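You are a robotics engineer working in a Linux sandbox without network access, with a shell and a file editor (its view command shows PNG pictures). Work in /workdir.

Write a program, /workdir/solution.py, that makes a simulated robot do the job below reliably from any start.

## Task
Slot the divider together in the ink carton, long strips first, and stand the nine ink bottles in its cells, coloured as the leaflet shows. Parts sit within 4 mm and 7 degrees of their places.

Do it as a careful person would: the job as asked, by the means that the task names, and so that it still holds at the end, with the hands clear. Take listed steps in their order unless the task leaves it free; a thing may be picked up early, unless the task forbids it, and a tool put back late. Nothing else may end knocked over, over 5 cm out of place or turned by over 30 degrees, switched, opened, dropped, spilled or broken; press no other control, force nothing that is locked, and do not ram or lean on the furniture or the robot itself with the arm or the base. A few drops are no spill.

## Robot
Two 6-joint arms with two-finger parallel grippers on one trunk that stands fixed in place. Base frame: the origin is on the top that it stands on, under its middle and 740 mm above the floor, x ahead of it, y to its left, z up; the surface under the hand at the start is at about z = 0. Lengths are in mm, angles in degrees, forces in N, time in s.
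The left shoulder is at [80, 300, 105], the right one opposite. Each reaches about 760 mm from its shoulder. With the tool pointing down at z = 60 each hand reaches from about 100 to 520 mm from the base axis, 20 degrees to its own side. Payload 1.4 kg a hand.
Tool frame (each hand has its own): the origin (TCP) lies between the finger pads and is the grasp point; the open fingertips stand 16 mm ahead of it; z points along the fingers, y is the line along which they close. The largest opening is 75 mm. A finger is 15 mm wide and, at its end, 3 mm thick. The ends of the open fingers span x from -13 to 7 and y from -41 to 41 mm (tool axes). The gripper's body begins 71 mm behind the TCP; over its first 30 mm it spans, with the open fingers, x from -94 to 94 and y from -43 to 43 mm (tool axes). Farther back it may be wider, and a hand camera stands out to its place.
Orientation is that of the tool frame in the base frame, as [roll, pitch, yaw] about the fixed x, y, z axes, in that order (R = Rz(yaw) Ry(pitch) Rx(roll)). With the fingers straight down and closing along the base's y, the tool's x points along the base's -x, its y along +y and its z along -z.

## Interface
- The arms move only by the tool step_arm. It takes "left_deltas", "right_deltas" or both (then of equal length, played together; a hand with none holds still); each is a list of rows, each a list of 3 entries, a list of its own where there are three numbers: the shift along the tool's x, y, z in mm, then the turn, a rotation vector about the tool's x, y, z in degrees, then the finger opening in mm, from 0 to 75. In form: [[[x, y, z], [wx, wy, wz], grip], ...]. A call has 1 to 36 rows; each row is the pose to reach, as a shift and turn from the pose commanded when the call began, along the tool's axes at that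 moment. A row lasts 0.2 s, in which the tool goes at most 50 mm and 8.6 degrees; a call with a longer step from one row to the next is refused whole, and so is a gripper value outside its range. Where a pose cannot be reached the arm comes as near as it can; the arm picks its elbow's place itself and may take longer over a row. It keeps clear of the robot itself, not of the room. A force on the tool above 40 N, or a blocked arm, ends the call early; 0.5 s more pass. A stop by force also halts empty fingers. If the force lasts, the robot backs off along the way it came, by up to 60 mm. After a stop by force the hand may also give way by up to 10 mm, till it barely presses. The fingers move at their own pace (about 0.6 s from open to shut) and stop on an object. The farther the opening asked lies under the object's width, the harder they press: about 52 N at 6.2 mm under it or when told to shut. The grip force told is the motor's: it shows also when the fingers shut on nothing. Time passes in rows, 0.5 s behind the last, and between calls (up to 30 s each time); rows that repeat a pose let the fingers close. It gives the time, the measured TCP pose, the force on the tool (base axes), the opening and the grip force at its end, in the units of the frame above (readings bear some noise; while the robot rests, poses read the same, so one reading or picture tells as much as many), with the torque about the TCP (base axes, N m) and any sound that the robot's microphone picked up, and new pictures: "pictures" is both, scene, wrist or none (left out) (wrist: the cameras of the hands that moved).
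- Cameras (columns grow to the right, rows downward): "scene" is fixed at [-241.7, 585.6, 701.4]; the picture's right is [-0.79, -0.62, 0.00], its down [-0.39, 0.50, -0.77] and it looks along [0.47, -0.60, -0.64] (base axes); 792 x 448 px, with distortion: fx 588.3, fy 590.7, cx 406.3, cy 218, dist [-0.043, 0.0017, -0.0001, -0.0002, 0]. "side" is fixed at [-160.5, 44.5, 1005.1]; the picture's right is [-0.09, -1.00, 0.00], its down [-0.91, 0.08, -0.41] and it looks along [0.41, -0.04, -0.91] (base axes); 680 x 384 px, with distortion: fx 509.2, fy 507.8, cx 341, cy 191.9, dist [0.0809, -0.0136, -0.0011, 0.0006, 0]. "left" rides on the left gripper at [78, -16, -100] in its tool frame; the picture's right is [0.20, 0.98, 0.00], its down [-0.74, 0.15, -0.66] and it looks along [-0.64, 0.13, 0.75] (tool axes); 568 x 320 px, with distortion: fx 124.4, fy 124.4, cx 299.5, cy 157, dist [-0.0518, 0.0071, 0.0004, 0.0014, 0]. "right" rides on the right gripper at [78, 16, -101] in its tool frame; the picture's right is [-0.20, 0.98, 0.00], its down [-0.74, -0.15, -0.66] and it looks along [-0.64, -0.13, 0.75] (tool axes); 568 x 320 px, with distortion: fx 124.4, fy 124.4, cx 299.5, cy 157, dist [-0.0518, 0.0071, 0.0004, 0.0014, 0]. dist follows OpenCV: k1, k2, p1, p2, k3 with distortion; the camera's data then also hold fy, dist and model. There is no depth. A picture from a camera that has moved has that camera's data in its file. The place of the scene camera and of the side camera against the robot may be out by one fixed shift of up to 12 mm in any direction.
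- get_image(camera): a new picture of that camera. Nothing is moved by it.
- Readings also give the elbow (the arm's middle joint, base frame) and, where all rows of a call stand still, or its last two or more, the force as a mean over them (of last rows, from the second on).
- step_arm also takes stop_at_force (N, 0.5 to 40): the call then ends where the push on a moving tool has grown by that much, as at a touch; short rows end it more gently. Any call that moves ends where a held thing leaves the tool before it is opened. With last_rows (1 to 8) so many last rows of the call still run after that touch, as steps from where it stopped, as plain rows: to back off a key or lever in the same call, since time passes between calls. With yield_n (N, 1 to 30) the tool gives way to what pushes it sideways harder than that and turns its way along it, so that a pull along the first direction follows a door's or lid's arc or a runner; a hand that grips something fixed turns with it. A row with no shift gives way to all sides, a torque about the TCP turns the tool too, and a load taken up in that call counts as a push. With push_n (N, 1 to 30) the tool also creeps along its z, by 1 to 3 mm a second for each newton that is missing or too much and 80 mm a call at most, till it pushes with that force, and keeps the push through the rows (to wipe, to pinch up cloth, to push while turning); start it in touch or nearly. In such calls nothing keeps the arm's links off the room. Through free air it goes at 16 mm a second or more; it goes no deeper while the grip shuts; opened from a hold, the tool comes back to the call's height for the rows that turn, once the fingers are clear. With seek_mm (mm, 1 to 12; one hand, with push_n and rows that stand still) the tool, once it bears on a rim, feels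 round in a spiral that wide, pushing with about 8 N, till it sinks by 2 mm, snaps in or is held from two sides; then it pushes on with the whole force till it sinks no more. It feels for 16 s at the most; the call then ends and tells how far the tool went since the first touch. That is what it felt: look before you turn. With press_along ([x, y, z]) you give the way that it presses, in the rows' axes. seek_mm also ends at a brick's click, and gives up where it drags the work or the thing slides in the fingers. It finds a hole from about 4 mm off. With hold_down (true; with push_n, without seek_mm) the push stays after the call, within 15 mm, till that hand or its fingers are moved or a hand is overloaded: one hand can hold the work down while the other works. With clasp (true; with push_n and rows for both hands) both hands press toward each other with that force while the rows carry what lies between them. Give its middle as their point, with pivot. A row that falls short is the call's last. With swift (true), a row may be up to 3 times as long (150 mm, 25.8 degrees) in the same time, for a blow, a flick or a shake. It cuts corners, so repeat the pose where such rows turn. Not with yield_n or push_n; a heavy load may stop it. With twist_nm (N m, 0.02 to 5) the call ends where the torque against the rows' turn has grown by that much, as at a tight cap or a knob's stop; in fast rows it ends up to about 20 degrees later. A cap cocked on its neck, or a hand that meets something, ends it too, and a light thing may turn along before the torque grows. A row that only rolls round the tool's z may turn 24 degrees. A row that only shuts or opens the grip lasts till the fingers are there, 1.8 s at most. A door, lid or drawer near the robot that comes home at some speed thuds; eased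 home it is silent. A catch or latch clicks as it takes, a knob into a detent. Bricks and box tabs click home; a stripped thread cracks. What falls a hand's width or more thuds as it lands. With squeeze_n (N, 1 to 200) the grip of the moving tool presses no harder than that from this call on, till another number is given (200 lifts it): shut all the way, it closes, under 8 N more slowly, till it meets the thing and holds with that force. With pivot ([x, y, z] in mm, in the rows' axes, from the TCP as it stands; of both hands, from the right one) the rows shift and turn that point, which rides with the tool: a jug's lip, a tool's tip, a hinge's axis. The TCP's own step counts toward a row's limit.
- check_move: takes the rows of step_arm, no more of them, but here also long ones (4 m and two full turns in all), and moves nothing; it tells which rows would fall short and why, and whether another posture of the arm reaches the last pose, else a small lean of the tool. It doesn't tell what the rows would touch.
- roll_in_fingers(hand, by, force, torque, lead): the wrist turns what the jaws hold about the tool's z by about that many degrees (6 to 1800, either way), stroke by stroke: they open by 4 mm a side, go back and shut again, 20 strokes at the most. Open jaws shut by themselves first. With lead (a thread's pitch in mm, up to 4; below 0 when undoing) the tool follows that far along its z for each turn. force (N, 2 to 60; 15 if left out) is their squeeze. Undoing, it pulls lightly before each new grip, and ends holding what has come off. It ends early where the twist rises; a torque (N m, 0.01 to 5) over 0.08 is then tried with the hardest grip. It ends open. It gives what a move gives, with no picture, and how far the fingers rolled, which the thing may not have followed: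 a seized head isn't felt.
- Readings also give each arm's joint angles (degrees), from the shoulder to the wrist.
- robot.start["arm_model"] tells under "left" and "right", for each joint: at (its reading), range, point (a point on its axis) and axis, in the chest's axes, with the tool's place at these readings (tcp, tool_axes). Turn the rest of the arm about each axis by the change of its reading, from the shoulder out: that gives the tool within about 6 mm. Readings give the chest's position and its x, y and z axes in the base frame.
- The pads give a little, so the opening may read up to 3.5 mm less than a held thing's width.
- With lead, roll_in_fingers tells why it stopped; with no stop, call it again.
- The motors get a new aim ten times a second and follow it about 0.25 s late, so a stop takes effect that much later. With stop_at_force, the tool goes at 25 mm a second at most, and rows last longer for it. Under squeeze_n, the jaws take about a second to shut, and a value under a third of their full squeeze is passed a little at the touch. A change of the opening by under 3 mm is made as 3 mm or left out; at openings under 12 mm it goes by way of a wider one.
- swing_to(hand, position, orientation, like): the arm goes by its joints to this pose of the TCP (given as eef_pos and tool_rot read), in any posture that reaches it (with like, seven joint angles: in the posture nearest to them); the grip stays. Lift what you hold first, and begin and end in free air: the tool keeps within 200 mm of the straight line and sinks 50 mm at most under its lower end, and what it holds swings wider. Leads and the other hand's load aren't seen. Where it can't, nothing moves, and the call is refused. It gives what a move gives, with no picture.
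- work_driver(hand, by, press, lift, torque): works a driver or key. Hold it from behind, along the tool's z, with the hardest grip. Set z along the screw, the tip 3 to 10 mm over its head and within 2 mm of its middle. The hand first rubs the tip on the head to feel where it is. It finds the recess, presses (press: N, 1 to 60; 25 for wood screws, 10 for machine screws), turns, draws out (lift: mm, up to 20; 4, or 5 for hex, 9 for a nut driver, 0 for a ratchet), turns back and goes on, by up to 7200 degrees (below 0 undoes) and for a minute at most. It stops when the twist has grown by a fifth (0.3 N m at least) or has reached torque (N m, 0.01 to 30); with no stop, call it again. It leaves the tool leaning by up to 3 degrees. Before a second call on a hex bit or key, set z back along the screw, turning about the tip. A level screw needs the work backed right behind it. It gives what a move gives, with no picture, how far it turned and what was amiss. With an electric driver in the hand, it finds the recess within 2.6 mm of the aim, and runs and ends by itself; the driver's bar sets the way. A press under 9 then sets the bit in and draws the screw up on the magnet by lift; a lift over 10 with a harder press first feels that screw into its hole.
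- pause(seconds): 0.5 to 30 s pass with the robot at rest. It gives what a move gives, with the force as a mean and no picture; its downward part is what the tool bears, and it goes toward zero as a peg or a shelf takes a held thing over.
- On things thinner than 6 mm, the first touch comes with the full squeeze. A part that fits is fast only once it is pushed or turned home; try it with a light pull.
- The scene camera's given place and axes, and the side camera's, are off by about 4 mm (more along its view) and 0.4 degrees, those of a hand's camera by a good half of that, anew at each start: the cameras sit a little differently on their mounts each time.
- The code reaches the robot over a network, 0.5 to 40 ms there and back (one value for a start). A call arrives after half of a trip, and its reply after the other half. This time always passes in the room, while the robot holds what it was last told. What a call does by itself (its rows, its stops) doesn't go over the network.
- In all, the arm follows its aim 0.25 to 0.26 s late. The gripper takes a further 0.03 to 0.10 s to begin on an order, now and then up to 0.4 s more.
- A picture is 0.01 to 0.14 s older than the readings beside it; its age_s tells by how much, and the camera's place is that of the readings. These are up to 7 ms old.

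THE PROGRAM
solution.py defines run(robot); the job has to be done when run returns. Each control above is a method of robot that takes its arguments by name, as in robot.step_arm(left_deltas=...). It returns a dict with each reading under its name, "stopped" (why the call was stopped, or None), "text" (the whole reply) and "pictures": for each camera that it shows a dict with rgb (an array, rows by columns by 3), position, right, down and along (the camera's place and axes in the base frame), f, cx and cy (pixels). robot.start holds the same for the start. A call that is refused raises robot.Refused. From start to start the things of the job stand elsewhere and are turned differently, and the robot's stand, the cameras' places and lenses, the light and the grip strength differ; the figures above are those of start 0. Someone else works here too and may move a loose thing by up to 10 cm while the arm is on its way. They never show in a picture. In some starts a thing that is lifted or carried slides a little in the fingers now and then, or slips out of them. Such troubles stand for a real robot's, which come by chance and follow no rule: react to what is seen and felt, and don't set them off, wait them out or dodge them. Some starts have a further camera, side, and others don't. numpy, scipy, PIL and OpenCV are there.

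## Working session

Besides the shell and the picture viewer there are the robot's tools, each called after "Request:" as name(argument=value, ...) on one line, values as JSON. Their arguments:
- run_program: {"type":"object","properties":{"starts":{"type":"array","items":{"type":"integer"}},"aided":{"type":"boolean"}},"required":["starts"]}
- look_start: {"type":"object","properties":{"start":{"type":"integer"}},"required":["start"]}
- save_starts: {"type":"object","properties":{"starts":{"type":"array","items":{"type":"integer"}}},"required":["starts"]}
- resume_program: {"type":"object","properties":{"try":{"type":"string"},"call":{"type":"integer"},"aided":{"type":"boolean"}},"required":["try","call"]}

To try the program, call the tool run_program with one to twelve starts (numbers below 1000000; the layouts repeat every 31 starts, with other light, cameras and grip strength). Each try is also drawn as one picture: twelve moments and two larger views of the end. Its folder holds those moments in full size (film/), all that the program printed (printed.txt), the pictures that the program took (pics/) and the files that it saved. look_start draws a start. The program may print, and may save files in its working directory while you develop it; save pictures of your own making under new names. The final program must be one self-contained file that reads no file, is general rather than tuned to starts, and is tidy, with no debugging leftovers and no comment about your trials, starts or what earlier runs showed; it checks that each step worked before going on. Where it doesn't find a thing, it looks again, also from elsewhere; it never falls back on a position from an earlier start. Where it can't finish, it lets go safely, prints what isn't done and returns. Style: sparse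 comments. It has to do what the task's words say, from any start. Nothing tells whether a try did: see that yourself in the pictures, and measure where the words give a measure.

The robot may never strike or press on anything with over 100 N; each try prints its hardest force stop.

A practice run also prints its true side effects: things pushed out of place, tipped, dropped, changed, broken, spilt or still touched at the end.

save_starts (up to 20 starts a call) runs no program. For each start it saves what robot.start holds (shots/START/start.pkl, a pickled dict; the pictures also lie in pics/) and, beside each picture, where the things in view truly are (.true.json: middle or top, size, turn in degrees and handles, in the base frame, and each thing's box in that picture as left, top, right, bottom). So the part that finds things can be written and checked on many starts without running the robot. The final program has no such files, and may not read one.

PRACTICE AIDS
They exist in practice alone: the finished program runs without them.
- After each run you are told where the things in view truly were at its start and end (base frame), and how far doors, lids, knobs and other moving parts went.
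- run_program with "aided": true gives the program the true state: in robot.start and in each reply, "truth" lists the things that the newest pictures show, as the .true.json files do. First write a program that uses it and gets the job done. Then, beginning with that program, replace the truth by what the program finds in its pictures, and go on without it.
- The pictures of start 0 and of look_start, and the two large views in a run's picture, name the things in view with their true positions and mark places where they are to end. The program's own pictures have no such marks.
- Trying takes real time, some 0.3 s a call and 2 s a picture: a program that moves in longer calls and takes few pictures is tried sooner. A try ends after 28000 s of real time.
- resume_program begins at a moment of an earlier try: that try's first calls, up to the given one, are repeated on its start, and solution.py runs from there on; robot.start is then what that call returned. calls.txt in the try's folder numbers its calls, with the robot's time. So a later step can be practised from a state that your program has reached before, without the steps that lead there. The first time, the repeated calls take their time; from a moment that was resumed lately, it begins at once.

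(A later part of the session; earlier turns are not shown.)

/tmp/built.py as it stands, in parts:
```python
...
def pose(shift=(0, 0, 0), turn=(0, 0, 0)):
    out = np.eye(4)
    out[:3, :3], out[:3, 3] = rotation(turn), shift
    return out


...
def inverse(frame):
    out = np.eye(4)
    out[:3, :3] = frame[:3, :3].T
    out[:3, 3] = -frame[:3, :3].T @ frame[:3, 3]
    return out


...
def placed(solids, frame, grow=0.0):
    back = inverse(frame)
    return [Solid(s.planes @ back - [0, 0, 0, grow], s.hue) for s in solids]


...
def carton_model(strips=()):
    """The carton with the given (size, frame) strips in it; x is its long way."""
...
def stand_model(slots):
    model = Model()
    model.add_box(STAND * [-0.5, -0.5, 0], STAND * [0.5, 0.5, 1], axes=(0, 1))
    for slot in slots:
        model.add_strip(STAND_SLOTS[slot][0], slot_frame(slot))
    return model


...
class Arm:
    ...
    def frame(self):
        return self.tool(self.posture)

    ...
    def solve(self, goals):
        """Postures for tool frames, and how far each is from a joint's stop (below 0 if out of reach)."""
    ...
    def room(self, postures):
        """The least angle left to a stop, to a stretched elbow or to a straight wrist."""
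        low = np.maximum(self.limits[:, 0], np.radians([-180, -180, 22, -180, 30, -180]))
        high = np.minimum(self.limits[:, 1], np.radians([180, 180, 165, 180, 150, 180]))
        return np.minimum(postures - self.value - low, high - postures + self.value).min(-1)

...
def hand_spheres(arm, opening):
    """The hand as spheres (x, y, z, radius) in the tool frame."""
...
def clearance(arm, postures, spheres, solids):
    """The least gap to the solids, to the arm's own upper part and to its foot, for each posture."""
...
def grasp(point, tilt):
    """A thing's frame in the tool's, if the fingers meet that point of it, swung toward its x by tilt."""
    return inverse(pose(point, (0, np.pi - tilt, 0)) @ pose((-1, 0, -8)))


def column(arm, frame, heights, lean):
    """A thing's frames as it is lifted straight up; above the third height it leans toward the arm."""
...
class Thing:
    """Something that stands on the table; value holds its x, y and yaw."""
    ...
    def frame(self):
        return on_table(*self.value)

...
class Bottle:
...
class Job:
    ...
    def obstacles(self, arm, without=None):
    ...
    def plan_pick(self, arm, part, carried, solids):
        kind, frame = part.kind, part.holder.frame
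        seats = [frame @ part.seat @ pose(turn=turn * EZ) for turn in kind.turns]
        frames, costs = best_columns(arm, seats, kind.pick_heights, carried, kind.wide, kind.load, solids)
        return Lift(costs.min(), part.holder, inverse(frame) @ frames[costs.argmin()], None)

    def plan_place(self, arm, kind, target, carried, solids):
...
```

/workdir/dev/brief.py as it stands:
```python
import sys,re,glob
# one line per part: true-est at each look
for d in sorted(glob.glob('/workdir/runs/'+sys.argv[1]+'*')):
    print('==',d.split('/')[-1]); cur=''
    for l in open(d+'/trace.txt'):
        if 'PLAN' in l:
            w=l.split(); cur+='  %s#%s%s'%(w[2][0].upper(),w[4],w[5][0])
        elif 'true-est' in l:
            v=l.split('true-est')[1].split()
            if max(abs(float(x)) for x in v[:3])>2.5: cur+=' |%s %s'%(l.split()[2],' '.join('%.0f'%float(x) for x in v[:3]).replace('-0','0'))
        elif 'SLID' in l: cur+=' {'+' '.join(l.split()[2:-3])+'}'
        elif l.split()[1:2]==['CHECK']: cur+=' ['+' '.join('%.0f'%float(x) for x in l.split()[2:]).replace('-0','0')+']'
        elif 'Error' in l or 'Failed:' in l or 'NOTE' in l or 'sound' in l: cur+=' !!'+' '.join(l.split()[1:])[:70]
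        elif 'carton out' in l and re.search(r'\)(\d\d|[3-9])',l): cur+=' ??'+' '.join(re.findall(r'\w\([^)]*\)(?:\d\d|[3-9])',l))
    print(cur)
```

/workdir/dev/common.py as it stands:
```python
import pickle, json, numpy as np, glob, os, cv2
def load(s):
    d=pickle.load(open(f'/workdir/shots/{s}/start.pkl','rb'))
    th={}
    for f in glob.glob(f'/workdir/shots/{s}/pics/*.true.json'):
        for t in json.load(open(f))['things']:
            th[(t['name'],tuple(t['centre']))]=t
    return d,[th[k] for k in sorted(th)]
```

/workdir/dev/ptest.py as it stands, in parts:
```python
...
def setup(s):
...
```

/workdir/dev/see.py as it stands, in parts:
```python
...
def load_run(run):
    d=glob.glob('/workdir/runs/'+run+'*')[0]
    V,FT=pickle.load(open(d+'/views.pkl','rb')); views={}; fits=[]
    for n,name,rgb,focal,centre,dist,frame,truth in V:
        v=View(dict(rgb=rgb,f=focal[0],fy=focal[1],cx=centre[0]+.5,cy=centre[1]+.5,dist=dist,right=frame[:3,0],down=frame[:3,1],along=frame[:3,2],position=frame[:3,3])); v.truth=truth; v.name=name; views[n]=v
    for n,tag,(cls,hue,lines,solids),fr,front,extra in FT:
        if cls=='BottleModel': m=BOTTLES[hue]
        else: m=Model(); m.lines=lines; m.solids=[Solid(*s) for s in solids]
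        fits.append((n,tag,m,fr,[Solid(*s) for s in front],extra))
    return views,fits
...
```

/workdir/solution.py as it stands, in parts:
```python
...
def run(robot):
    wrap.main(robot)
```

Request:
run_program(starts=[1,3,5,7,10,11], aided=true)

```text
start 1: the program ran to its end; ended at 669 s after 449 calls; force stops 0; side effects: none; picture: runs/018_start1/film.png
truly, at the start (base frame, mm): ink carton middle [290.0, -3.0, 25.0], turned 27.0 degrees; long divider strip middle [197.0, 271.0, 33.0], turned -119.0 degrees; short divider strip middle [274.0, 228.0, 33.0], turned -119.0 degrees; long divider strip middle [236.0, 250.0, 33.0], turned -119.0 degrees; short divider strip middle [312.0, 206.0, 33.0], turned -119.0 degrees; red ink bottle middle [85.0, -171.0, 40.0], turned -158.0 degrees; green ink bottle middle [168.0, -167.0, 40.0], turned 152.0 degrees; blue ink bottle middle [264.0, -213.0, 40.0], turned 127.0 degrees; green ink bottle middle [390.0, -146.0, 40.0], turned -114.0 degrees; yellow ink bottle middle [439.0, -315.0, 40.0], turned 65.0 degrees; green ink bottle middle [91.0, 23.0, 40.0], turned 9.0 degrees; blue ink bottle middle [158.0, -391.0, 40.0], turned -130.0 degrees; green ink bottle middle [305.0, -289.0, 40.0], turned 11.0 degrees; red ink bottle middle [-45.0, -131.0, 40.0], turned -11.0 degrees; red plug middle [303.0, 352.0, 7.0], turned -90.0 degrees; strip stand middle [255.0, 239.0, 11.0], turned -119.0 degrees
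truly, at the end (base frame, mm): ink carton middle [288.0, 10.0, 25.0], turned 29.0 degrees; long divider strip middle [299.0, -10.0, 25.0], turned 29.0 degrees; short divider strip middle [265.0, -2.0, 25.0], turned 119.0 degrees; long divider strip middle [277.0, 32.0, 25.0], turned -151.0 degrees; short divider strip middle [311.0, 23.0, 25.0], turned 119.0 degrees; red ink bottle middle [312.0, 77.0, 43.0], turned -81.0 degrees; green ink bottle middle [332.0, 37.0, 43.0], turned -177.0 degrees; blue ink bottle middle [217.0, 23.0, 43.0], turned 174.0 degrees; green ink bottle middle [265.0, 50.0, 43.0], turned -84.0 degrees; yellow ink bottle middle [290.0, 12.0, 43.0], turned 111.0 degrees; green ink bottle middle [241.0, -14.0, 43.0], turned 40.0 degrees; blue ink bottle middle [357.0, -6.0, 43.0], turned -25.0 degrees; green ink bottle middle [310.0, -33.0, 43.0], turned 57.0 degrees; red ink bottle middle [264.0, -57.0, 43.0], turned -85.0 degrees; red lead middle [191.0, 395.0, 3.0]; red plug middle [303.0, 352.0, 7.0], turned -90.0 degrees
real time 801 s, 148 pictures

start 3: the program ran to its end; ended at 1278 s after 755 calls; force stops 0; side effects: ink green is still touched; picture: runs/018_start3/film.png
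truly, at the start (base frame, mm): ink carton middle [399.0, -240.0, 25.0], turned 79.0 degrees; long divider strip middle [260.0, -18.0, 33.0], turned -109.0 degrees; short divider strip middle [343.0, -46.0, 33.0], turned -109.0 degrees; long divider strip middle [302.0, -32.0, 33.0], turned -109.0 degrees; short divider strip middle [385.0, -61.0, 33.0], turned -109.0 degrees; red ink bottle middle [218.0, -187.0, 40.0], turned -35.0 degrees; green ink bottle middle [337.0, -526.0, 40.0], turned 3.0 degrees; blue ink bottle middle [208.0, -359.0, 40.0], turned -175.0 degrees; green ink bottle middle [364.0, -375.0, 40.0], turned 89.0 degrees; yellow ink bottle middle [443.0, -452.0, 40.0], turned 0.0 degrees; green ink bottle middle [202.0, -462.0, 40.0], turned 177.0 degrees; blue ink bottle middle [282.0, -448.0, 40.0], turned 157.0 degrees; green ink bottle middle [572.0, -566.0, 40.0], turned -157.0 degrees; red ink bottle middle [316.0, -599.0, 40.0], turned 2.0 degrees; blue plug middle [404.0, 252.0, 7.0], turned -90.0 degrees; blue plug middle [404.0, 338.0, 7.0], turned -90.0 degrees
truly, at the end (base frame, mm): ink carton middle [388.0, -244.0, 25.0], turned 83.0 degrees; long divider strip middle [410.0, -247.0, 25.0], turned -97.0 degrees; short divider strip middle [384.0, -270.0, 25.0], turned 173.0 degrees; long divider strip middle [364.0, -241.0, 25.0], turned -97.0 degrees; short divider strip middle [390.0, -218.0, 25.0], turned 173.0 degrees; red ink bottle middle [348.0, -184.0, 43.0], turned -12.0 degrees; green ink bottle middle [393.0, -191.0, 43.0], turned 55.0 degrees; blue ink bottle middle [334.0, -292.0, 43.0], turned -107.0 degrees; green ink bottle middle [342.0, -238.0, 43.0], turned 141.0 degrees; yellow ink bottle middle [387.0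, -244.0, 43.0], turned 24.0 degrees; green ink bottle middle [379.0, -298.0, 43.0], turned -101.0 degrees; blue ink bottle middle [282.0, -448.0, 40.0], turned 157.0 degrees; green ink bottle middle [435.0, -248.0, 44.0], turned -119.0 degrees; red ink bottle middle [429.0, -302.0, 43.0], turned 58.0 degrees; ink carton leaflet middle [637.0, -248.0, 133.0], turned -84.0 degrees; blue lead middle [291.0, 295.0, 3.0]
lib.Failed: the carton is no longer there
real time 1516 s, 267 pictures

start 5: the program ran to its end; ended at 504 s after 351 calls; force stops 0; side effects: none; picture: runs/018_start5/film.png
truly, at the start (base frame, mm): ink carton middle [423.0, -256.0, 25.0], turned -80.0 degrees; long divider strip middle [310.0, -58.0, 33.0], turned -99.0 degrees; short divider strip middle [397.0, -71.0, 33.0], turned -99.0 degrees; long divider strip middle [354.0, -64.0, 33.0], turned -99.0 degrees; short divider strip middle [441.0, -78.0, 33.0], turned -99.0 degrees; red ink bottle middle [233.0, -428.0, 40.0], turned 109.0 degrees; green ink bottle middle [241.0, -33.0, 40.0], turned 11.0 degrees; blue ink bottle middle [468.0, -406.0, 40.0], turned 131.0 degrees; green ink bottle middle [479.0, -490.0, 40.0], turned -139.0 degrees; yellow ink bottle middle [350.0, -419.0, 40.0], turned -34.0 degrees; green ink bottle middle [296.0, -252.0, 40.0], turned 172.0 degrees; blue ink bottle middle [214.0, -334.0, 40.0], turned 126.0 degrees; green ink bottle middle [584.0, -593.0, 40.0], turned -39.0 degrees; red ink bottle middle [324.0, -575.0, 40.0], turned -104.0 degrees; blue plug middle [404.0, 252.0, 7.0], turned -90.0 degrees; blue plug middle [404.0, 338.0, 7.0], turned -90.0 degrees
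truly, at the end (base frame, mm): ink carton middle [423.0, -256.0, 25.0], turned -80.0 degrees; long divider strip middle [399.0, -260.0, 25.0], turned 99.0 degrees; short divider strip middle [418.0, -230.0, 25.0], turned -170.0 degrees; long divider strip middle [445.0, -251.0, 25.0], turned 100.0 degrees; short divider strip middle [427.0, -281.0, 25.0], turned -170.0 degrees; red ink bottle middle [477.0, -297.0, 43.0], turned 151.0 degrees; green ink bottle middle [433.0, -309.0, 43.0], turned -51.0 degrees; blue ink bottle middle [461.0, -197.0, 43.0], turned 157.0 degrees; green ink bottle middle [413.0, -203.0, 43.0], turned -113.0 degrees; yellow ink bottle middle [423.0, -255.0, 43.0], turned -1.0 degrees; green ink bottle middle [468.0, -248.0, 43.0], turned 170.0 degrees; blue ink bottle middle [214.0, -334.0, 40.0], turned 126.0 degrees; green ink bottle middle [584.0, -593.0, 40.0], turned -39.0 degrees; red ink bottle middle [365.0, -529.0, 19.0], turned -33.0 degrees; blue lead middle [291.0, 295.0, 3.0]; blue plug middle [404.0, 338.0, 7.0], turned -90.0 degrees
lib.Failed: stopped in row 6 (right hand): the held thing left the tool; the commanded pose is now the measured one
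real time 635 s, 120 pictures

start 7: the program ran to its end; ended at 680 s after 424 calls; force stops 0; side effects: none; picture: runs/018_start7/film.png
truly, at the start (base frame, mm): ink carton middle [229.0, -291.0, 25.0], turned 22.0 degrees; long divider strip middle [204.0, -93.0, 33.0], turned -66.0 degrees; short divider strip middle [285.0, -57.0, 33.0], turned -66.0 degrees; long divider strip middle [244.0, -75.0, 33.0], turned -66.0 degrees; short divider strip middle [325.0, -39.0, 33.0], turned -66.0 degrees; red ink bottle middle [353.0, -457.0, 40.0], turned 37.0 degrees; green ink bottle middle [287.0, -460.0, 40.0], turned -177.0 degrees; blue ink bottle middle [255.0, -536.0, 40.0], turned -68.0 degrees; green ink bottle middle [462.0, -408.0, 40.0], turned 71.0 degrees; yellow ink bottle middle [502.0, -577.0, 40.0], turned 42.0 degrees; green ink bottle middle [73.0, -450.0, 40.0], turned -157.0 degrees; blue ink bottle middle [431.0, -240.0, 40.0], turned 135.0 degrees; green ink bottle middle [373.0, -323.0, 40.0], turned -112.0 degrees; red ink bottle middle [286.0, -679.0, 40.0], turned -130.0 degrees; blue plug middle [354.0, 288.0, 7.0], turned -90.0 degrees; blue plug middle [354.0, 202.0, 7.0], turned -90.0 degrees
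truly, at the end (base frame, mm): ink carton middle [226.0, -277.0, 25.0], turned 19.0 degrees; long divider strip middle [234.0, -300.0, 25.0], turned -160.0 degrees; short divider strip middle [201.0, -286.0, 25.0], turned 109.0 degrees; long divider strip middle [218.0, -255.0, 25.0], turned -160.0 degrees; short divider strip middle [251.0, -268.0, 25.0], turned 109.0 degrees; red ink bottle middle [258.0, -216.0, 43.0], turned 89.0 degrees; green ink bottle middle [173.0, -295.0, 43.0], turned -171.0 degrees; blue ink bottle middle [255.0, -536.0, 40.0], turned -68.0 degrees; green ink bottle middle [273.0, -258.0, 43.0], turned 106.0 degrees; yellow ink bottle middle [226.0, -277.0, 43.0], turned 35.0 degrees; green ink bottle middle [73.0, -450.0, 40.0], turned -157.0 degrees; blue ink bottle middle [160.0, -250.0, 43.0], turned 111.0 degrees; green ink bottle middle [209.0, -233.0, 43.0], turned -107.0 degrees; red ink bottle middle [151.0, -565.0, 19.0], turned 116.0 degrees; blue lead middle [241.0, 245.0, 3.0]; blue plug middle [354.0, 288.0, 7.0], turned -90.0 degrees
lib.Failed: stopped in row 7 (right hand): the held thing left the tool; the commanded pose is now the measured one
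real time 811 s, 151 pictures

start 10: the program ran to its end; ended at 659 s after 454 calls; force stops 0; side effects: none; picture: runs/018_start10/film.png
truly, at the start (base frame, mm): ink carton middle [316.0, -272.0, 25.0], turned -89.0 degrees; long divider strip middle [313.0, -28.0, 33.0], turned -99.0 degrees; short divider strip middle [400.0, -42.0, 33.0], turned -99.0 degrees; long divider strip middle [357.0, -35.0, 33.0], turned -99.0 degrees; short divider strip middle [443.0, -49.0, 33.0], turned -99.0 degrees; red ink bottle middle [484.0, -421.0, 40.0], turned -85.0 degrees; green ink bottle middle [102.0, -503.0, 40.0], turned 11.0 degrees; blue ink bottle middle [189.0, -304.0, 40.0], turned -111.0 degrees; green ink bottle middle [482.0, -284.0, 40.0], turned 114.0 degrees; yellow ink bottle middle [346.0, -567.0, 40.0], turned -37.0 degrees; green ink bottle middle [232.0, -119.0, 40.0], turned -179.0 degrees; blue ink bottle middle [191.0, -504.0, 40.0], turned -145.0 degrees; green ink bottle middle [427.0, -543.0, 40.0], turned 148.0 degrees; red ink bottle middle [315.0, -489.0, 40.0], turned -8.0 degrees; blue plug middle [404.0, 252.0, 7.0], turned -90.0 degrees; blue plug middle [404.0, 338.0, 7.0], turned -90.0 degrees
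truly, at the end (base frame, mm): ink carton middle [302.0, -278.0, 25.0], turned -83.0 degrees; long divider strip middle [324.0, -275.0, 25.0], turned -83.0 degrees; short divider strip middle [305.0, -304.0, 25.0], turned -173.0 degrees; long divider strip middle [278.0, -281.0, 25.0], turned -82.0 degrees; short divider strip middle [298.0, -251.0, 25.0], turned -172.0 degrees; red ink bottle middle [352.0, -325.0, 43.0], turned -77.0 degrees; green ink bottle middle [349.0, -271.0, 43.0], turned 109.0 degrees; blue ink bottle middle [264.0, -338.0, 43.0], turned -100.0 degrees; green ink bottle middle [254.0, -284.0, 43.0], turned 121.0 degrees; yellow ink bottle middle [300.0, -276.0, 43.0], turned 3.0 degrees; green ink bottle middle [307.0, -331.0, 43.0], turned 130.0 degrees; blue ink bottle middle [340.0, -221.0, 43.0], turned -89.0 degrees; green ink bottle middle [294.0, -227.0, 43.0], turned -160.0 degrees; red ink bottle middle [249.0, -233.0, 43.0], turned 32.0 degrees; blue lead middle [291.0, 295.0, 3.0]; blue plug middle [404.0, 338.0, 7.0], turned -90.0 degrees
real time 786 s, 150 pictures

start 11: the program ran to its end; ended at 607 s after 411 calls; force stops 0; side effects: none; picture: runs/018_start11/film.png
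truly, at the start (base frame, mm): ink carton middle [246.0, 55.0, 25.0], turned -94.0 degrees; long divider strip middle [191.0, 239.0, 33.0], turned -59.0 degrees; short divider strip middle [266.0, 284.0, 33.0], turned -59.0 degrees; long divider strip middle [228.0, 261.0, 33.0], turned -59.0 degrees; short divider strip middle [304.0, 307.0, 33.0], turned -59.0 degrees; red ink bottle middle [101.0, 4.0, 40.0], turned -171.0 degrees; green ink bottle middle [166.0, -158.0, 40.0], turned -172.0 degrees; blue ink bottle middle [230.0, -167.0, 40.0], turned -81.0 degrees; green ink bottle middle [368.0, 142.0, 40.0], turned -127.0 degrees; yellow ink bottle middle [336.0, -178.0, 40.0], turned -132.0 degrees; green ink bottle middle [73.0, -156.0, 40.0], turned 106.0 degrees; blue ink bottle middle [103.0, 79.0, 40.0], turned 82.0 degrees; green ink bottle middle [317.0, -293.0, 40.0], turned -164.0 degrees; red ink bottle middle [185.0, -270.0, 40.0], turned 78.0 degrees; red plug middle [303.0, 402.0, 7.0], turned -90.0 degrees; strip stand middle [247.0, 273.0, 11.0], turned -59.0 degrees
truly, at the end (base frame, mm): ink carton middle [236.0, 62.0, 25.0], turned -91.0 degrees; long divider strip middle [259.0, 61.0, 25.0], turned -92.0 degrees; short divider strip middle [235.0, 35.0, 25.0], turned -2.0 degrees; long divider strip middle [213.0, 62.0, 25.0], turned -91.0 degrees; short divider strip middle [237.0, 88.0, 25.0], turned -1.0 degrees; red ink bottle middle [189.0, 118.0, 43.0], turned -141.0 degrees; green ink bottle middle [235.0, 5.0, 43.0], turned -160.0 degrees; blue ink bottle middle [285.0, 112.0, 43.0], turned -8.0 degrees; green ink bottle middle [189.0, 64.0, 43.0], turned -160.0 degrees; yellow ink bottle middle [235.0, 59.0, 43.0],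 turned -75.0 degrees; green ink bottle middle [236.0, 112.0, 43.0], turned 148.0 degrees; blue ink bottle middle [188.0, 11.0, 43.0], turned 94.0 degrees; green ink bottle middle [284.0, 59.0, 43.0], turned -78.0 degrees; red ink bottle middle [283.0, 4.0, 43.0], turned 150.0 degrees; red lead middle [191.0, 445.0, 3.0]; red plug middle [303.0, 402.0, 7.0], turned -90.0 degrees
real time 760 s, 142 pictures
```

```bash
cd /workdir/dev; python3 brief.py 018 | cut -c1-1300; python3 bias.py 018; for s in 5 7; do grep -B7 -m1 STOPPED ../runs/018_start$s/trace.txt | cut -c1-150; done
```

```text
== 018_start1
  L#18l [6]  L#49l [8 8]  S#81l ??l(0.7 24.2 25.0)4 [4 7 9]  S#114l [6 8 9 9]  B#148r [10 24 -3 -2 2]  G#183r [8 22 -2 -1 2]  R#217l [8 20 0 0 2]  G#252l |92 -1 3 1 {95 held 0.00 -0.2 -0.2 2.5 0.1 0.2 0.0} ??l(0.3 -24.2 25.0)3 [10 18 0 2 0]  Y#287r |101 3 1 0 |102 4 2 0 |103 3 0 0 |104 3 0 -1 {105 held 0.00 0.0 -0.1 1.7 0.0 -0.1 0.0} ??l(0.3 -24.2 25.0)5 [8 24 1 1 3]  G#317l |111 -1 3 2 |112 -2 5 2 |113 -1 4 2 |115 -1 3 1 [10 21 -1 2 0]  R#349r [7 20 -2 0 2]  G#379r {135 held 0.00 -0.4 0.0 0.5 -0.0 0.3 -0.0} [8 20 -2 -1 1]  B#410r [10 30 -2 0 1]
== 018_start10
  L#36r [8]  L#67r [8 7]  S#108r [6 7 9]  S#143r [6 8 9 10]  B#178r [9 25 -1 0 1]  G#208r |73 -1 -2 3 [8 17 0 1 0]  R#238r [8 18 -1 0 0]  G#267r {97 held 0.00 0.5 -0.1 -0.0 0.1 -0.4 -0.0} [8 20 0 1 0]  Y#300r {107 held 0.00 -0.3 -0.0 0.2 0.0 0.2 -0.0} [9 18 3 2 1]  G#330r {117 held 0.00 0.1 0.0 0.2 -0.0 -0.1 -0.0} ??l(0.2 -23.2 25.0)3 [6 11 0 0 -2]  R#361r [9 21 0 3 0]  G#390r {137 held 0.00 0.5 -0.1 0.3 0.0 -0.4 0.0} {138 held 0.00 0.8 -0.0 0.9 0.0 -0.6 0.0} {139 held 0.00 0.5 0.1 0.7 -0.0 -0.4 -0.0} [9 20 2 0 -1]  B#425r |148 0 3 2 {149 held 0.00 1.0 0.0 1.2 -0.0 -0.8 0.0} [9 17 0 2 -1]
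== 018_start11
  L#18l [8]  L#47l [8 9]  S#76l [6 8 10]  S#107l [8 8 9 10]  B#139l [10 25 2 0 1]  G#170l [10 23 2 1 2]  R#198l [8 18 3 1 2]  G#227r ??l(-0.6 -24.0 25.0)3 [7 16 -4 0 1]  Y#258r {101 held 0.00 0.1 -0.0 0.1 0.0 -0.1 0.0} ??l(-0.6 -25.0 25.0)4 [7 16 -2 1 1]  G#286r {109 held 0.55 0.5 0.0 -0.1 -0.0 -0.4 0.0} {110 held 0.58 -1.5 0.0 0.4 -0.0 1.1 -0.0} {111 held 0.00 -0.3 -0.1 -0.1 0.0 0.2 -0.0} ??l(-0.6 -24.0 25.0)4 [9 19 -4 1 2]  R#315r ??l(-0.6 -24.0 25.0)3 [7 18 -3 0 1]  G#344r {131 held 0.00 0.4 -0.1 -0.3 0.0 -0.3 0.0} ??l(-0.6 -24.0 25.0)3 [9 22 -3 0 2]  B#376r {141 held 0.00 0.1 0.1 0.5 -0.0 -0.1 -0.0} [9 21 -2 0 0]
== 018_start3
  L#18r [8]  L#49r |28 -3 0 1 [8 8]  S#81r |38 1 5 1 [6 8 9]  S#114r [6 9 9 9]  B#144r {61 held 0.00 -1.3 -0.1 0.4 0.0 1.0 -0.0} [10 23 -1 1 3]  G#174r [7 20 0 0 3]  R#204r [6 20 1 0 2]  G#233r |87 0 1 3 |88 -1 3 0 {91 held 0.00 -0.4 -0.2 0.5 0.1 0.3 0.0} [10 21 -2 1 1]  Y#266r {101 held 0.00 0.9 0.2 0.1 -0.1 -0.7 0.0} ??l(0.1 -25.2 25.0)5 [8 16 -1 0 1]  G#298r {111 held 0.00 0.4 0.1 -0.6 -0.0 -0.3 0.0} ??l(-0.1 -24.2 25.0)3 [8 17 0 2 1]  R#329r |117 0 0 3 {121 held 0.00 0.0 -0.1 -1.3 0.1 -0.1 0.0} [9 19 0 -1 1]  G#363r |128 0 3 1 |129 -1 3 -1 {131 held 0.00 0.2 -0.0 0.8 0.0 -0.2 -0.0} !!NOTE the carton is no longer there {148 held 0.57 -0.6 -0.0 0.0 0.0 0.5 0.0} {149 held 0.56 -0.6 0.1 -0.0 -0.0 0.5 -0.0} {150 held 0.00 -0.1 -0.0 0.1 0.0 0.1 0.0} !!NOTE the carton is no longer there {168 held 0.56 -0.9 0.1 0.0 -0.0 0.7 -0.0} {169 held 0.00 0.3 -0.0 1.0 0.0 -0.2 -0.0} !!NOTE the carton is no longer there {187 held 0.57 -1.1 0.1 -0.0 -0.0 1.0 0.0} {188 held 0.00 -0.3 0.0 -0.6 -0.0 0.2 0.0} !!NOTE the carton is no longer there |204 -1 3 0 |205 0 1 3 !!NOTE second edge caught {209 held 0.59 -0.8 0.1 0.0 -0.0 0.7 0.0} {210 held 0.00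 0.2 -0.0 0.6 0.0 -0.1 -0.0} !!NOTE the carton is no longer there {229 held 0.00 0.1 -0.0 0.5 0.0 -0.1 -0.0} !!NOTE the carton is no longer there {247 hel
== 018_start5
  L#18r [6]  L#52r [7 8]  S#86r [8 7 9]  S#119r [9 6 9 9]  B#151r |63 0 0 -3 [9 24 2 0 1]  G#185r {73 held 0.00 -0.7 0.2 0.5 -0.1 0.5 -0.0} [10 20 0 -2 0]  R#214r [9 18 -2 -1 0]  G#241r ??l(-0.2 -24.3 25.0)4 [10 24 0 -3 2]  Y#271r {100 held 0.87 0.3 0.1 -3.0 -0.0 -0.1 0.0} ??l(-0.4 -25.3 25.0)5 [7 18 -1 -1 2]  G#308r ??l(-0.2 -24.3 25.0)4 [10 29 2 0 2]  R#339r !!NOTE stopped in row 6 (right hand): the held thing left the tool; the  !!stopped in row 6 (right hand): the held thing left the tool; the comma
== 018_start7
  L#18r |16 5 0 0 [8]  L#50r [8 8]  S#80r [7 8 9]  S#109r [6 8 9 9] !!NOTE no blue bottle is in sight and in reach !!NOTE no blue bottle is in sight and in reach !!NOTE no blue bottle is in sight and in reach !!NOTE no blue bottle is in sight and in reach  B#210l {93 held 0.00 -1.6 0.1 0.6 -0.0 1.3 -0.0} {94 held 0.00 -1.4 0.1 0.3 -0.0 1.1 -0.0} {95 held 0.00 -1.1 0.0 0.5 -0.0 0.9 -0.0} [9 11 0 0 1]  G#251r [10 22 -3 0 1]  R#285r [9 22 -3 -1 1]  G#314r ??l(-0.5 -23.1 25.0)4 [8 18 -4 1 2]  Y#344r {136 held 0.00 0.1 -0.0 0.6 0.0 -0.2 0.0} ??l(0.1 -24.4 25.0)4 [9 20 -1 1 2]  G#378r {146 held 0.00 0.5 0.0 0.4 -0.0 -0.4 -0.0} [9 19 -4 2 0]  R#412r !!NOTE stopped in row 7 (right hand): the held thing left the tool; the  !!stopped in row 7 (right hand): the held thing left the tool; the comma
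018_start1 ('left', 'bottle') 10 [  0.06  -0.53  -1.97 151.09] [0.61 1.14 1.71 1.36]
018_start1 ('left', 'strip') 24 [  0.05  -0.25  -0.46 146.04] [0.51 0.58 0.54 2.87]
018_start1 ('right', 'bottle') 21 [  0.08  -0.16   0.15 149.67] [0.84 1.22 1.46 1.9 ]
018_start10 ('right', 'bottle') 30 [ -0.35   0.34  -0.17 151.37] [0.57 1.25 1.   2.08]
018_start10 ('right', 'strip') 24 [ -0.52  -0.56  -0.68 140.28] [0.67 0.72 0.47 3.11]
018_start11 ('left', 'bottle') 12 [  0.12  -0.3   -0.78 148.24] [0.43 0.57 0.55 0.42]
018_start11 ('left', 'strip') 24 [ -0.19  -0.04  -0.58 140.96] [0.54 0.46 0.55 2.83]
018_start11 ('right', 'bottle') 18 [  0.3   -0.16  -1.15 152.62] [0.76 0.76 0.65 2.08]
018_start3 ('right', 'bottle') 60 [ -0.08   0.26  -1.25 146.54] [0.57 1.21 0.96 5.39]
018_start3 ('right', 'strip') 24 [ -0.18  -0.08  -1.28 141.41] [0.52 0.98 0.93 2.66]
018_start5 ('right', 'bottle') 21 [  0.12  -0.9   -0.29 152.29] [0.48 0.68 0.76 2.6 ]
018_start5 ('right', 'strip') 24 [ -0.1   -0.41  -0.28 145.  ] [0.43 0.71 0.45 1.72]
018_start7 ('left', 'bottle') 4 [ -0.37  -2.58  -0.92 134.03] [0.62 0.36 0.27 0.22]
018_start7 ('right', 'bottle') 16 [  0.15  -0.4   -0.11 153.11] [0.62 0.62 0.63 3.39]
018_start7 ('right', 'strip') 24 [ -0.09  -0.11  -0.57 137.79] [ 0.52  0.9   1.14 12.66]
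 628       go#344 rows 5 err 0.6 -0.7 1.0 | 0.1 -0.1 -0.0 -0.2 0.4 0.3 F 1.0 0.9 2.6
 629   pic 119 red out 1.0 sup 0.98 n 56 surp 4 at 352.9 -572.5 -1.4 | rel 0.3 -0.5 1.5 -0.3 -0.2 -45.3
 629       go#346 rows 1 err 0.0 -0.0 -0.8 | 0.0 0.1 -0.0 0.0 0.0 0.0 F -1.0 1.7 0.8
 629     steer 0.7 0.0 -0.2 -0.9 -0.2 0.0 -0.3
 631     grip (0.0,) 26.7
 632   pic 120 held 1.00 0.3 -0.0 -0.0 0.0 -0.4 -0.0 w 26.7 
 633       go#350 rows 5 err -0.2 0.2 -1.2 | 0.0 0.4 -0.4 0.5 0.0 0.0 F 1.1 -1.5 -4.4
 635    call 351 STOPPED stopped in row 6 (right hand): the held thing left the tool; the commanded pose is now the measured one
 803       go#417 rows 5 err 0.1 -0.7 -0.6 | -0.0 0.1 0.1 -0.2 0.1 0.3 F 4.2 -7.3 2.6
 803   pic 150 red out 0.8 sup 1.00 n 57 surp 6 at 319.6 -673.3 -0.9 | rel 0.1 -0.3 -0.1 0.0 -0.1 -60.2
 803     steer 0.2 0.3 -0.1 -0.1 0.1 -0.1 -0.2
 805     grip (0.0,) 27.0
 806   pic 151 held 1.00 0.3 -0.0 0.1 -0.0 -0.5 0.0 w 27.0 
 807       go#422 rows 5 err -1.3 2.5 -5.2 | 0.0 0.1 0.8 -0.2 0.0 0.0 F -1.1 0.2 -4.9
 809       go#423 rows 8 err 0.7 -0.6 -1.1 | 0.1 -0.0 0.4 -0.5 0.0 -0.3 F -6.0 9.4 -6.5
 811    call 424 STOPPED stopped in row 7 (right hand): the held thing left the tool; the commanded pose is now the measured one
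```

```bash
cd /workdir/dev; grep -E "pic (9[6-9]|10[0-9]|11[0-5]) " ../runs/018_start1/trace.txt | cut -c6-175 | sed 's/ at [-0-9. ]*|/ |/; s/| rel l.*//'; python3 see.py 018_start1 4 3.6 230,20,340,180 101h 101 112h 112
```

```text
  pic 96 carton out 1.8 sup 0.98 n 176 surp 2 
  pic 97 yellow out 1.3 sup 1.00 n 50 surp 0 | rel 2.2 1.5 91.1 0.5 -0.0 0.3
  pic 98 yellow out 1.2 sup 0.98 n 51 surp 5 | rel -1.0 -2.2 20.3 -0.6 0.2 -0.4
  pic 99 yellow out 1.6 sup 0.96 n 53 surp 6 | rel 1.9 -1.2 0.9 -0.3 -0.1 -0.2
  pic 100 held 0.96 0.5 0.0 -0.0 -0.0 -0.7 0.0 w 27.0 
  pic 101 held 0.91 -0.2 0.1 0.2 0.0 -0.1 0.0 w 27.0 
  pic 101 carton out 4.3 sup 0.98 n 112 surp 1 | rel -3.7 3.5 92.8 -0.7 0.3 15.9 | true-est 2.9 0.9 -0.2 tilt 1
  pic 102 held 0.91 0.2 0.1 -0.0 0.0 -0.3 0.0 w 27.0 
  pic 102 carton out 4.4 sup 0.88 n 108 surp 7 | rel -0.7 -4.0 54.1 13.4 -1.8 14.2 | true-est 3.9 2.3 0.5 tilt 13
  pic 103 held 0.89 0.1 0.1 0.0 0.0 -0.1 0.0 w 27.0 
  pic 103 carton out 1.6 sup 0.98 n 112 surp 3 | rel 1.5 5.0 46.7 14.5 -2.4 14.9 | true-est 3.1 0.3 0.0 tilt 14
  pic 104 held 0.80 0.2 -0.0 -0.0 0.0 -0.2 0.0 w 27.0 
  pic 104 carton out 1.5 sup 1.00 n 119 surp 3 | rel -1.0 -4.0 32.3 0.3 0.0 14.9 | true-est 3.0 -0.3 -0.8 tilt 1
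  pic 105 held 0.00 0.0 -0.1 1.7 0.0 -0.1 0.0 w 27.0 SLID
  pic 105 carton out 0.6 sup 0.97 n 121 surp 1 | rel 0.5 0.3 4.9 0.1 -0.1 14.8 | true-est 2.3 0.6 -0.4 tilt 1
  pic 106 carton out 1.9 sup 0.94 n 99 surp 1 
  pic 107 green out 1.6 sup 0.85 n 46 surp 1 | rel -6.7 -0.4 83.3 0.7 0.7 -75.3
  pic 108 green out 1.9 sup 0.91 n 53 surp 5 | rel 1.6 1.7 25.0 -0.1 -0.3 -75.4
  pic 109 green out 0.7 sup 0.87 n 52 surp 3 | rel 0.3 0.6 0.3 -0.2 0.2 -74.7
  pic 110 held 0.86 0.8 -0.0 -0.1 -0.0 -0.8 -0.0 w 26.8 
  pic 111 held 0.95 -0.4 0.2 -0.3 -0.1 0.5 0.0 w 26.8 
  pic 111 carton out 5.8 sup 0.96 n 64 surp 9 | rel 51.8 2.4 98.8 0.1 0.5 -75.1 | true-est -1.2 2.8 1.7 tilt 1
  pic 112 held 0.86 -0.4 0.1 0.3 0.1 0.2 0.0 w 26.8 
  pic 112 carton out 3.5 sup 0.93 n 80 surp 9 | rel 53.9 -1.8 56.0 11.5 9.1 -74.1 | true-est -1.5 4.8 1.6 tilt 14
  pic 113 held 0.91 0.1 -0.1 -0.2 0.0 0.1 0.0 w 27.0 
  pic 113 carton out 1.6 sup 0.97 n 81 surp 3 | rel 53.3 4.8 46.0 12.5 9.5 -74.7 | true-est -1.4 3.8 1.8 tilt 15
  pic 114 held 0.91 0.4 0.0 0.1 -0.0 -0.4 -0.0 w 27.0 
  pic 114 carton out 1.0 sup 0.97 n 47 surp 1 | rel 53.0 -5.9 34.1 0.3 -0.1 -75.5 | true-est -1.1 2.5 1.4 tilt 1
  pic 115 held 0.80 0.2 0.0 -0.5 -0.0 -0.0 -0.0 w 27.0 
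  pic 115 carton out 0.9 sup 0.94 n 49 surp 1 | rel 52.4 -1.0 4.9 -0.3 0.1 -74.9 | true-est -1.0 3.2 0.6 tilt 1
```

View /tmp/m.png

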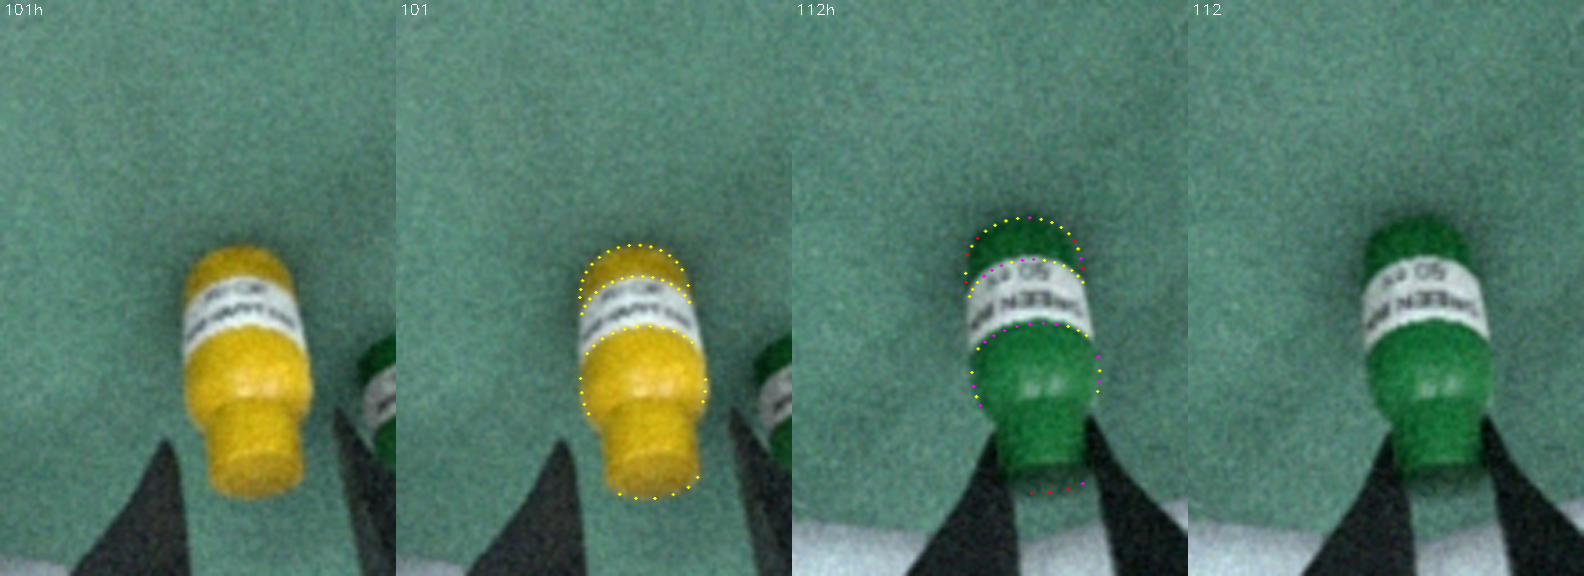

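```bash
cd /workdir/dev; sed -i "s#d=glob.glob('/workdir/runs/'+run+'\*')\[0\]#d=sorted(glob.glob('/workdir/runs/'+run+'*'))[0]#" see.py
cat >> ptest.py <<'E'
def restore(run,k):
    s=int(run.split('start')[1]); st=pickle.load(open('/workdir/runs/'+run+'/states.pkl','rb'))[k][2]
    job=setup(s%31); sc=job.scene
    for a,(v,m,j,p) in zip(sc.arms,st['arms']): a.value,a.mount,a.joints,a.play=v,m,j,p
    sc.things=[]
    for name,v,score in st['things']:
        t={'carton':sc.carton,'stand':sc.stand}.get(name) or Thing(name,BOTTLES[name],np.eye(4)); t.value=v; t.score=score; sc.things.append(t)
    sc.leaflet=st['leaflet']; job.slots=st['slots']; sc.stand.model=stand_model(job.slots)
    job.strips=[(s,f) for (s,_),f in zip(STAND_SLOTS,STRIP_SEATS)][:st['strips']]; sc.carton.model=carton_model(job.strips)
    for c in CELLS[:st['bottles']]: sc.carton.contents+=placed(BOTTLE_BULK,c)
    return job
E
cat > z.py <<'E'
from ptest import *
job=restore('018_start7',4); sc=job.scene; print([a.value/DEG for a in sc.arms], sc.carton.value)
kind=Bottle('blue'); target=CELLS[0]
for arm in sc.arms:
  solids=job.obstacles(arm)
  for tilt in (-12,-6,0,6,12,22,32,42,50,58):
    carried=grasp((0,0,70),tilt*DEG); out=[]
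    for turn in kind.turns:
        seat=sc.carton.frame@target@pose(turn=turn*EZ); best=None
        for lean in LEANS+[(-6*DEG,0),(-12*DEG,0)]:
            fr=column(arm,seat,kind.place_heights,lean); q,room=arm.solve(fr@inverse(carried))
            if room.min()>-10*DEG:
                g=clearance(arm,q,hand_spheres(arm,kind.ajar),solids); own=clearance(arm,q,hand_spheres(arm,kind.ajar),[])
                r=(min(room.min()/DEG-1,g.min()-1),room.min()/DEG,g.min(),own.min(),lean[0]/DEG,q[0]/DEG,q[-1]/DEG)
                if best is None or r[0]>best[0]: best=r
        if best: out.append((best[0],turn/DEG,*best[1:]))
    out.sort(key=lambda o:-o[0])
    picks=[job.plan_pick(arm,Part(kind,b,np.eye(4)),carried,job.obstacles(arm,b)).cost for b in sc.bottles if b.name=='blue']
    if out: o=out[0]; print(arm.name,tilt,'%.0f room %.0f gap %.0f own %.0f lean %.0f'%o[1:6],o[6].round(),o[7].round(),'place %.1f'%job.plan_place(arm,kind,target,carried,solids).cost,np.round(picks,1))
E
python3 z.py
```

```text
[array([-3.16,  1.28,  0.24,  0.23, -0.84,  0.95]), array([ 1.98, -0.73,  0.08, -4.58,  0.5 , -2.2 ])] [ 246.78 -285.42    0.35]
left 42 240 room 27 gap 14 own 60 lean 5 [ 74.  42.  64.  35.  73. -19.] [ 74.  37.  54.  45.  73. -19.] place 2.3 [inf inf]
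left 50 255 room 51 gap 15 own 60 lean 5 [76. 34. 83. 14. 84. -5.] [76. 27. 76. 22. 83. -5.] place 1.9 [inf inf]
left 58 270 room 50 gap 15 own 60 lean 0 [80. 30. 95. -2. 99.  6.] [80. 26. 79. 17. 99.  6.] place 1.8 [inf 1.6]
right -12 75 room -3 gap 15 own 22 lean 20 [ 47. -21. 134.  74.  99. -48.] [ 51. -29. 117.  83. 109. -44.] place inf [0.9 1.1]
right -6 345 room -1 gap 5 own 5 lean 20 [ 14. -16. 129.  72.  89.   9.] [ 13. -26. 111.  81.  87.   8.] place inf [1.  1.2]
right 0 330 room 1 gap 16 own 23 lean 20 [ 11. -23. 133.  70.  90.  21.] [ 10. -32. 115.  77.  87.  20.] place inf [1.  1.9]
right 6 330 room 3 gap 8 own 14 lean 20 [ 14. -29. 135.  68.  92.  23.] [ 13. -37. 118.  74.  90.  23.] place inf [0.4 1.2]
right 12 60 room 1 gap -0 own 16 lean 20 [ 21. -34. 137.  71.  80. -58.] [ 22. -42. 121.  75.  81. -58.] place inf [0.2 0.3]
right 22 300 room 1 gap 0 own 10 lean 20 [ 28. -39. 139.  71. 110.  67.] [ 31. -46. 123.  75. 115.  68.] place inf [0.  0.1]
right 32 315 room 4 gap -0 own -0 lean 20 [ 41. -47. 143.  69. 119.  62.] [ 48. -52. 128.  73. 130.  66.] place inf [0.  0.1]
right 42 45 room -4 gap -6 own -6 lean 20 [-22. -43. 145.  77.  48. -87.] [-30. -45. 129.  87.  33. -97.] place inf [0.1 0.1]
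right 50 30 room -8 gap -34 own -34 lean 20 [-37. -52. 150.  79.  40. -85.] [-45. -50. 136.  92.  22. -99.] place inf [0.4 0.9]
```

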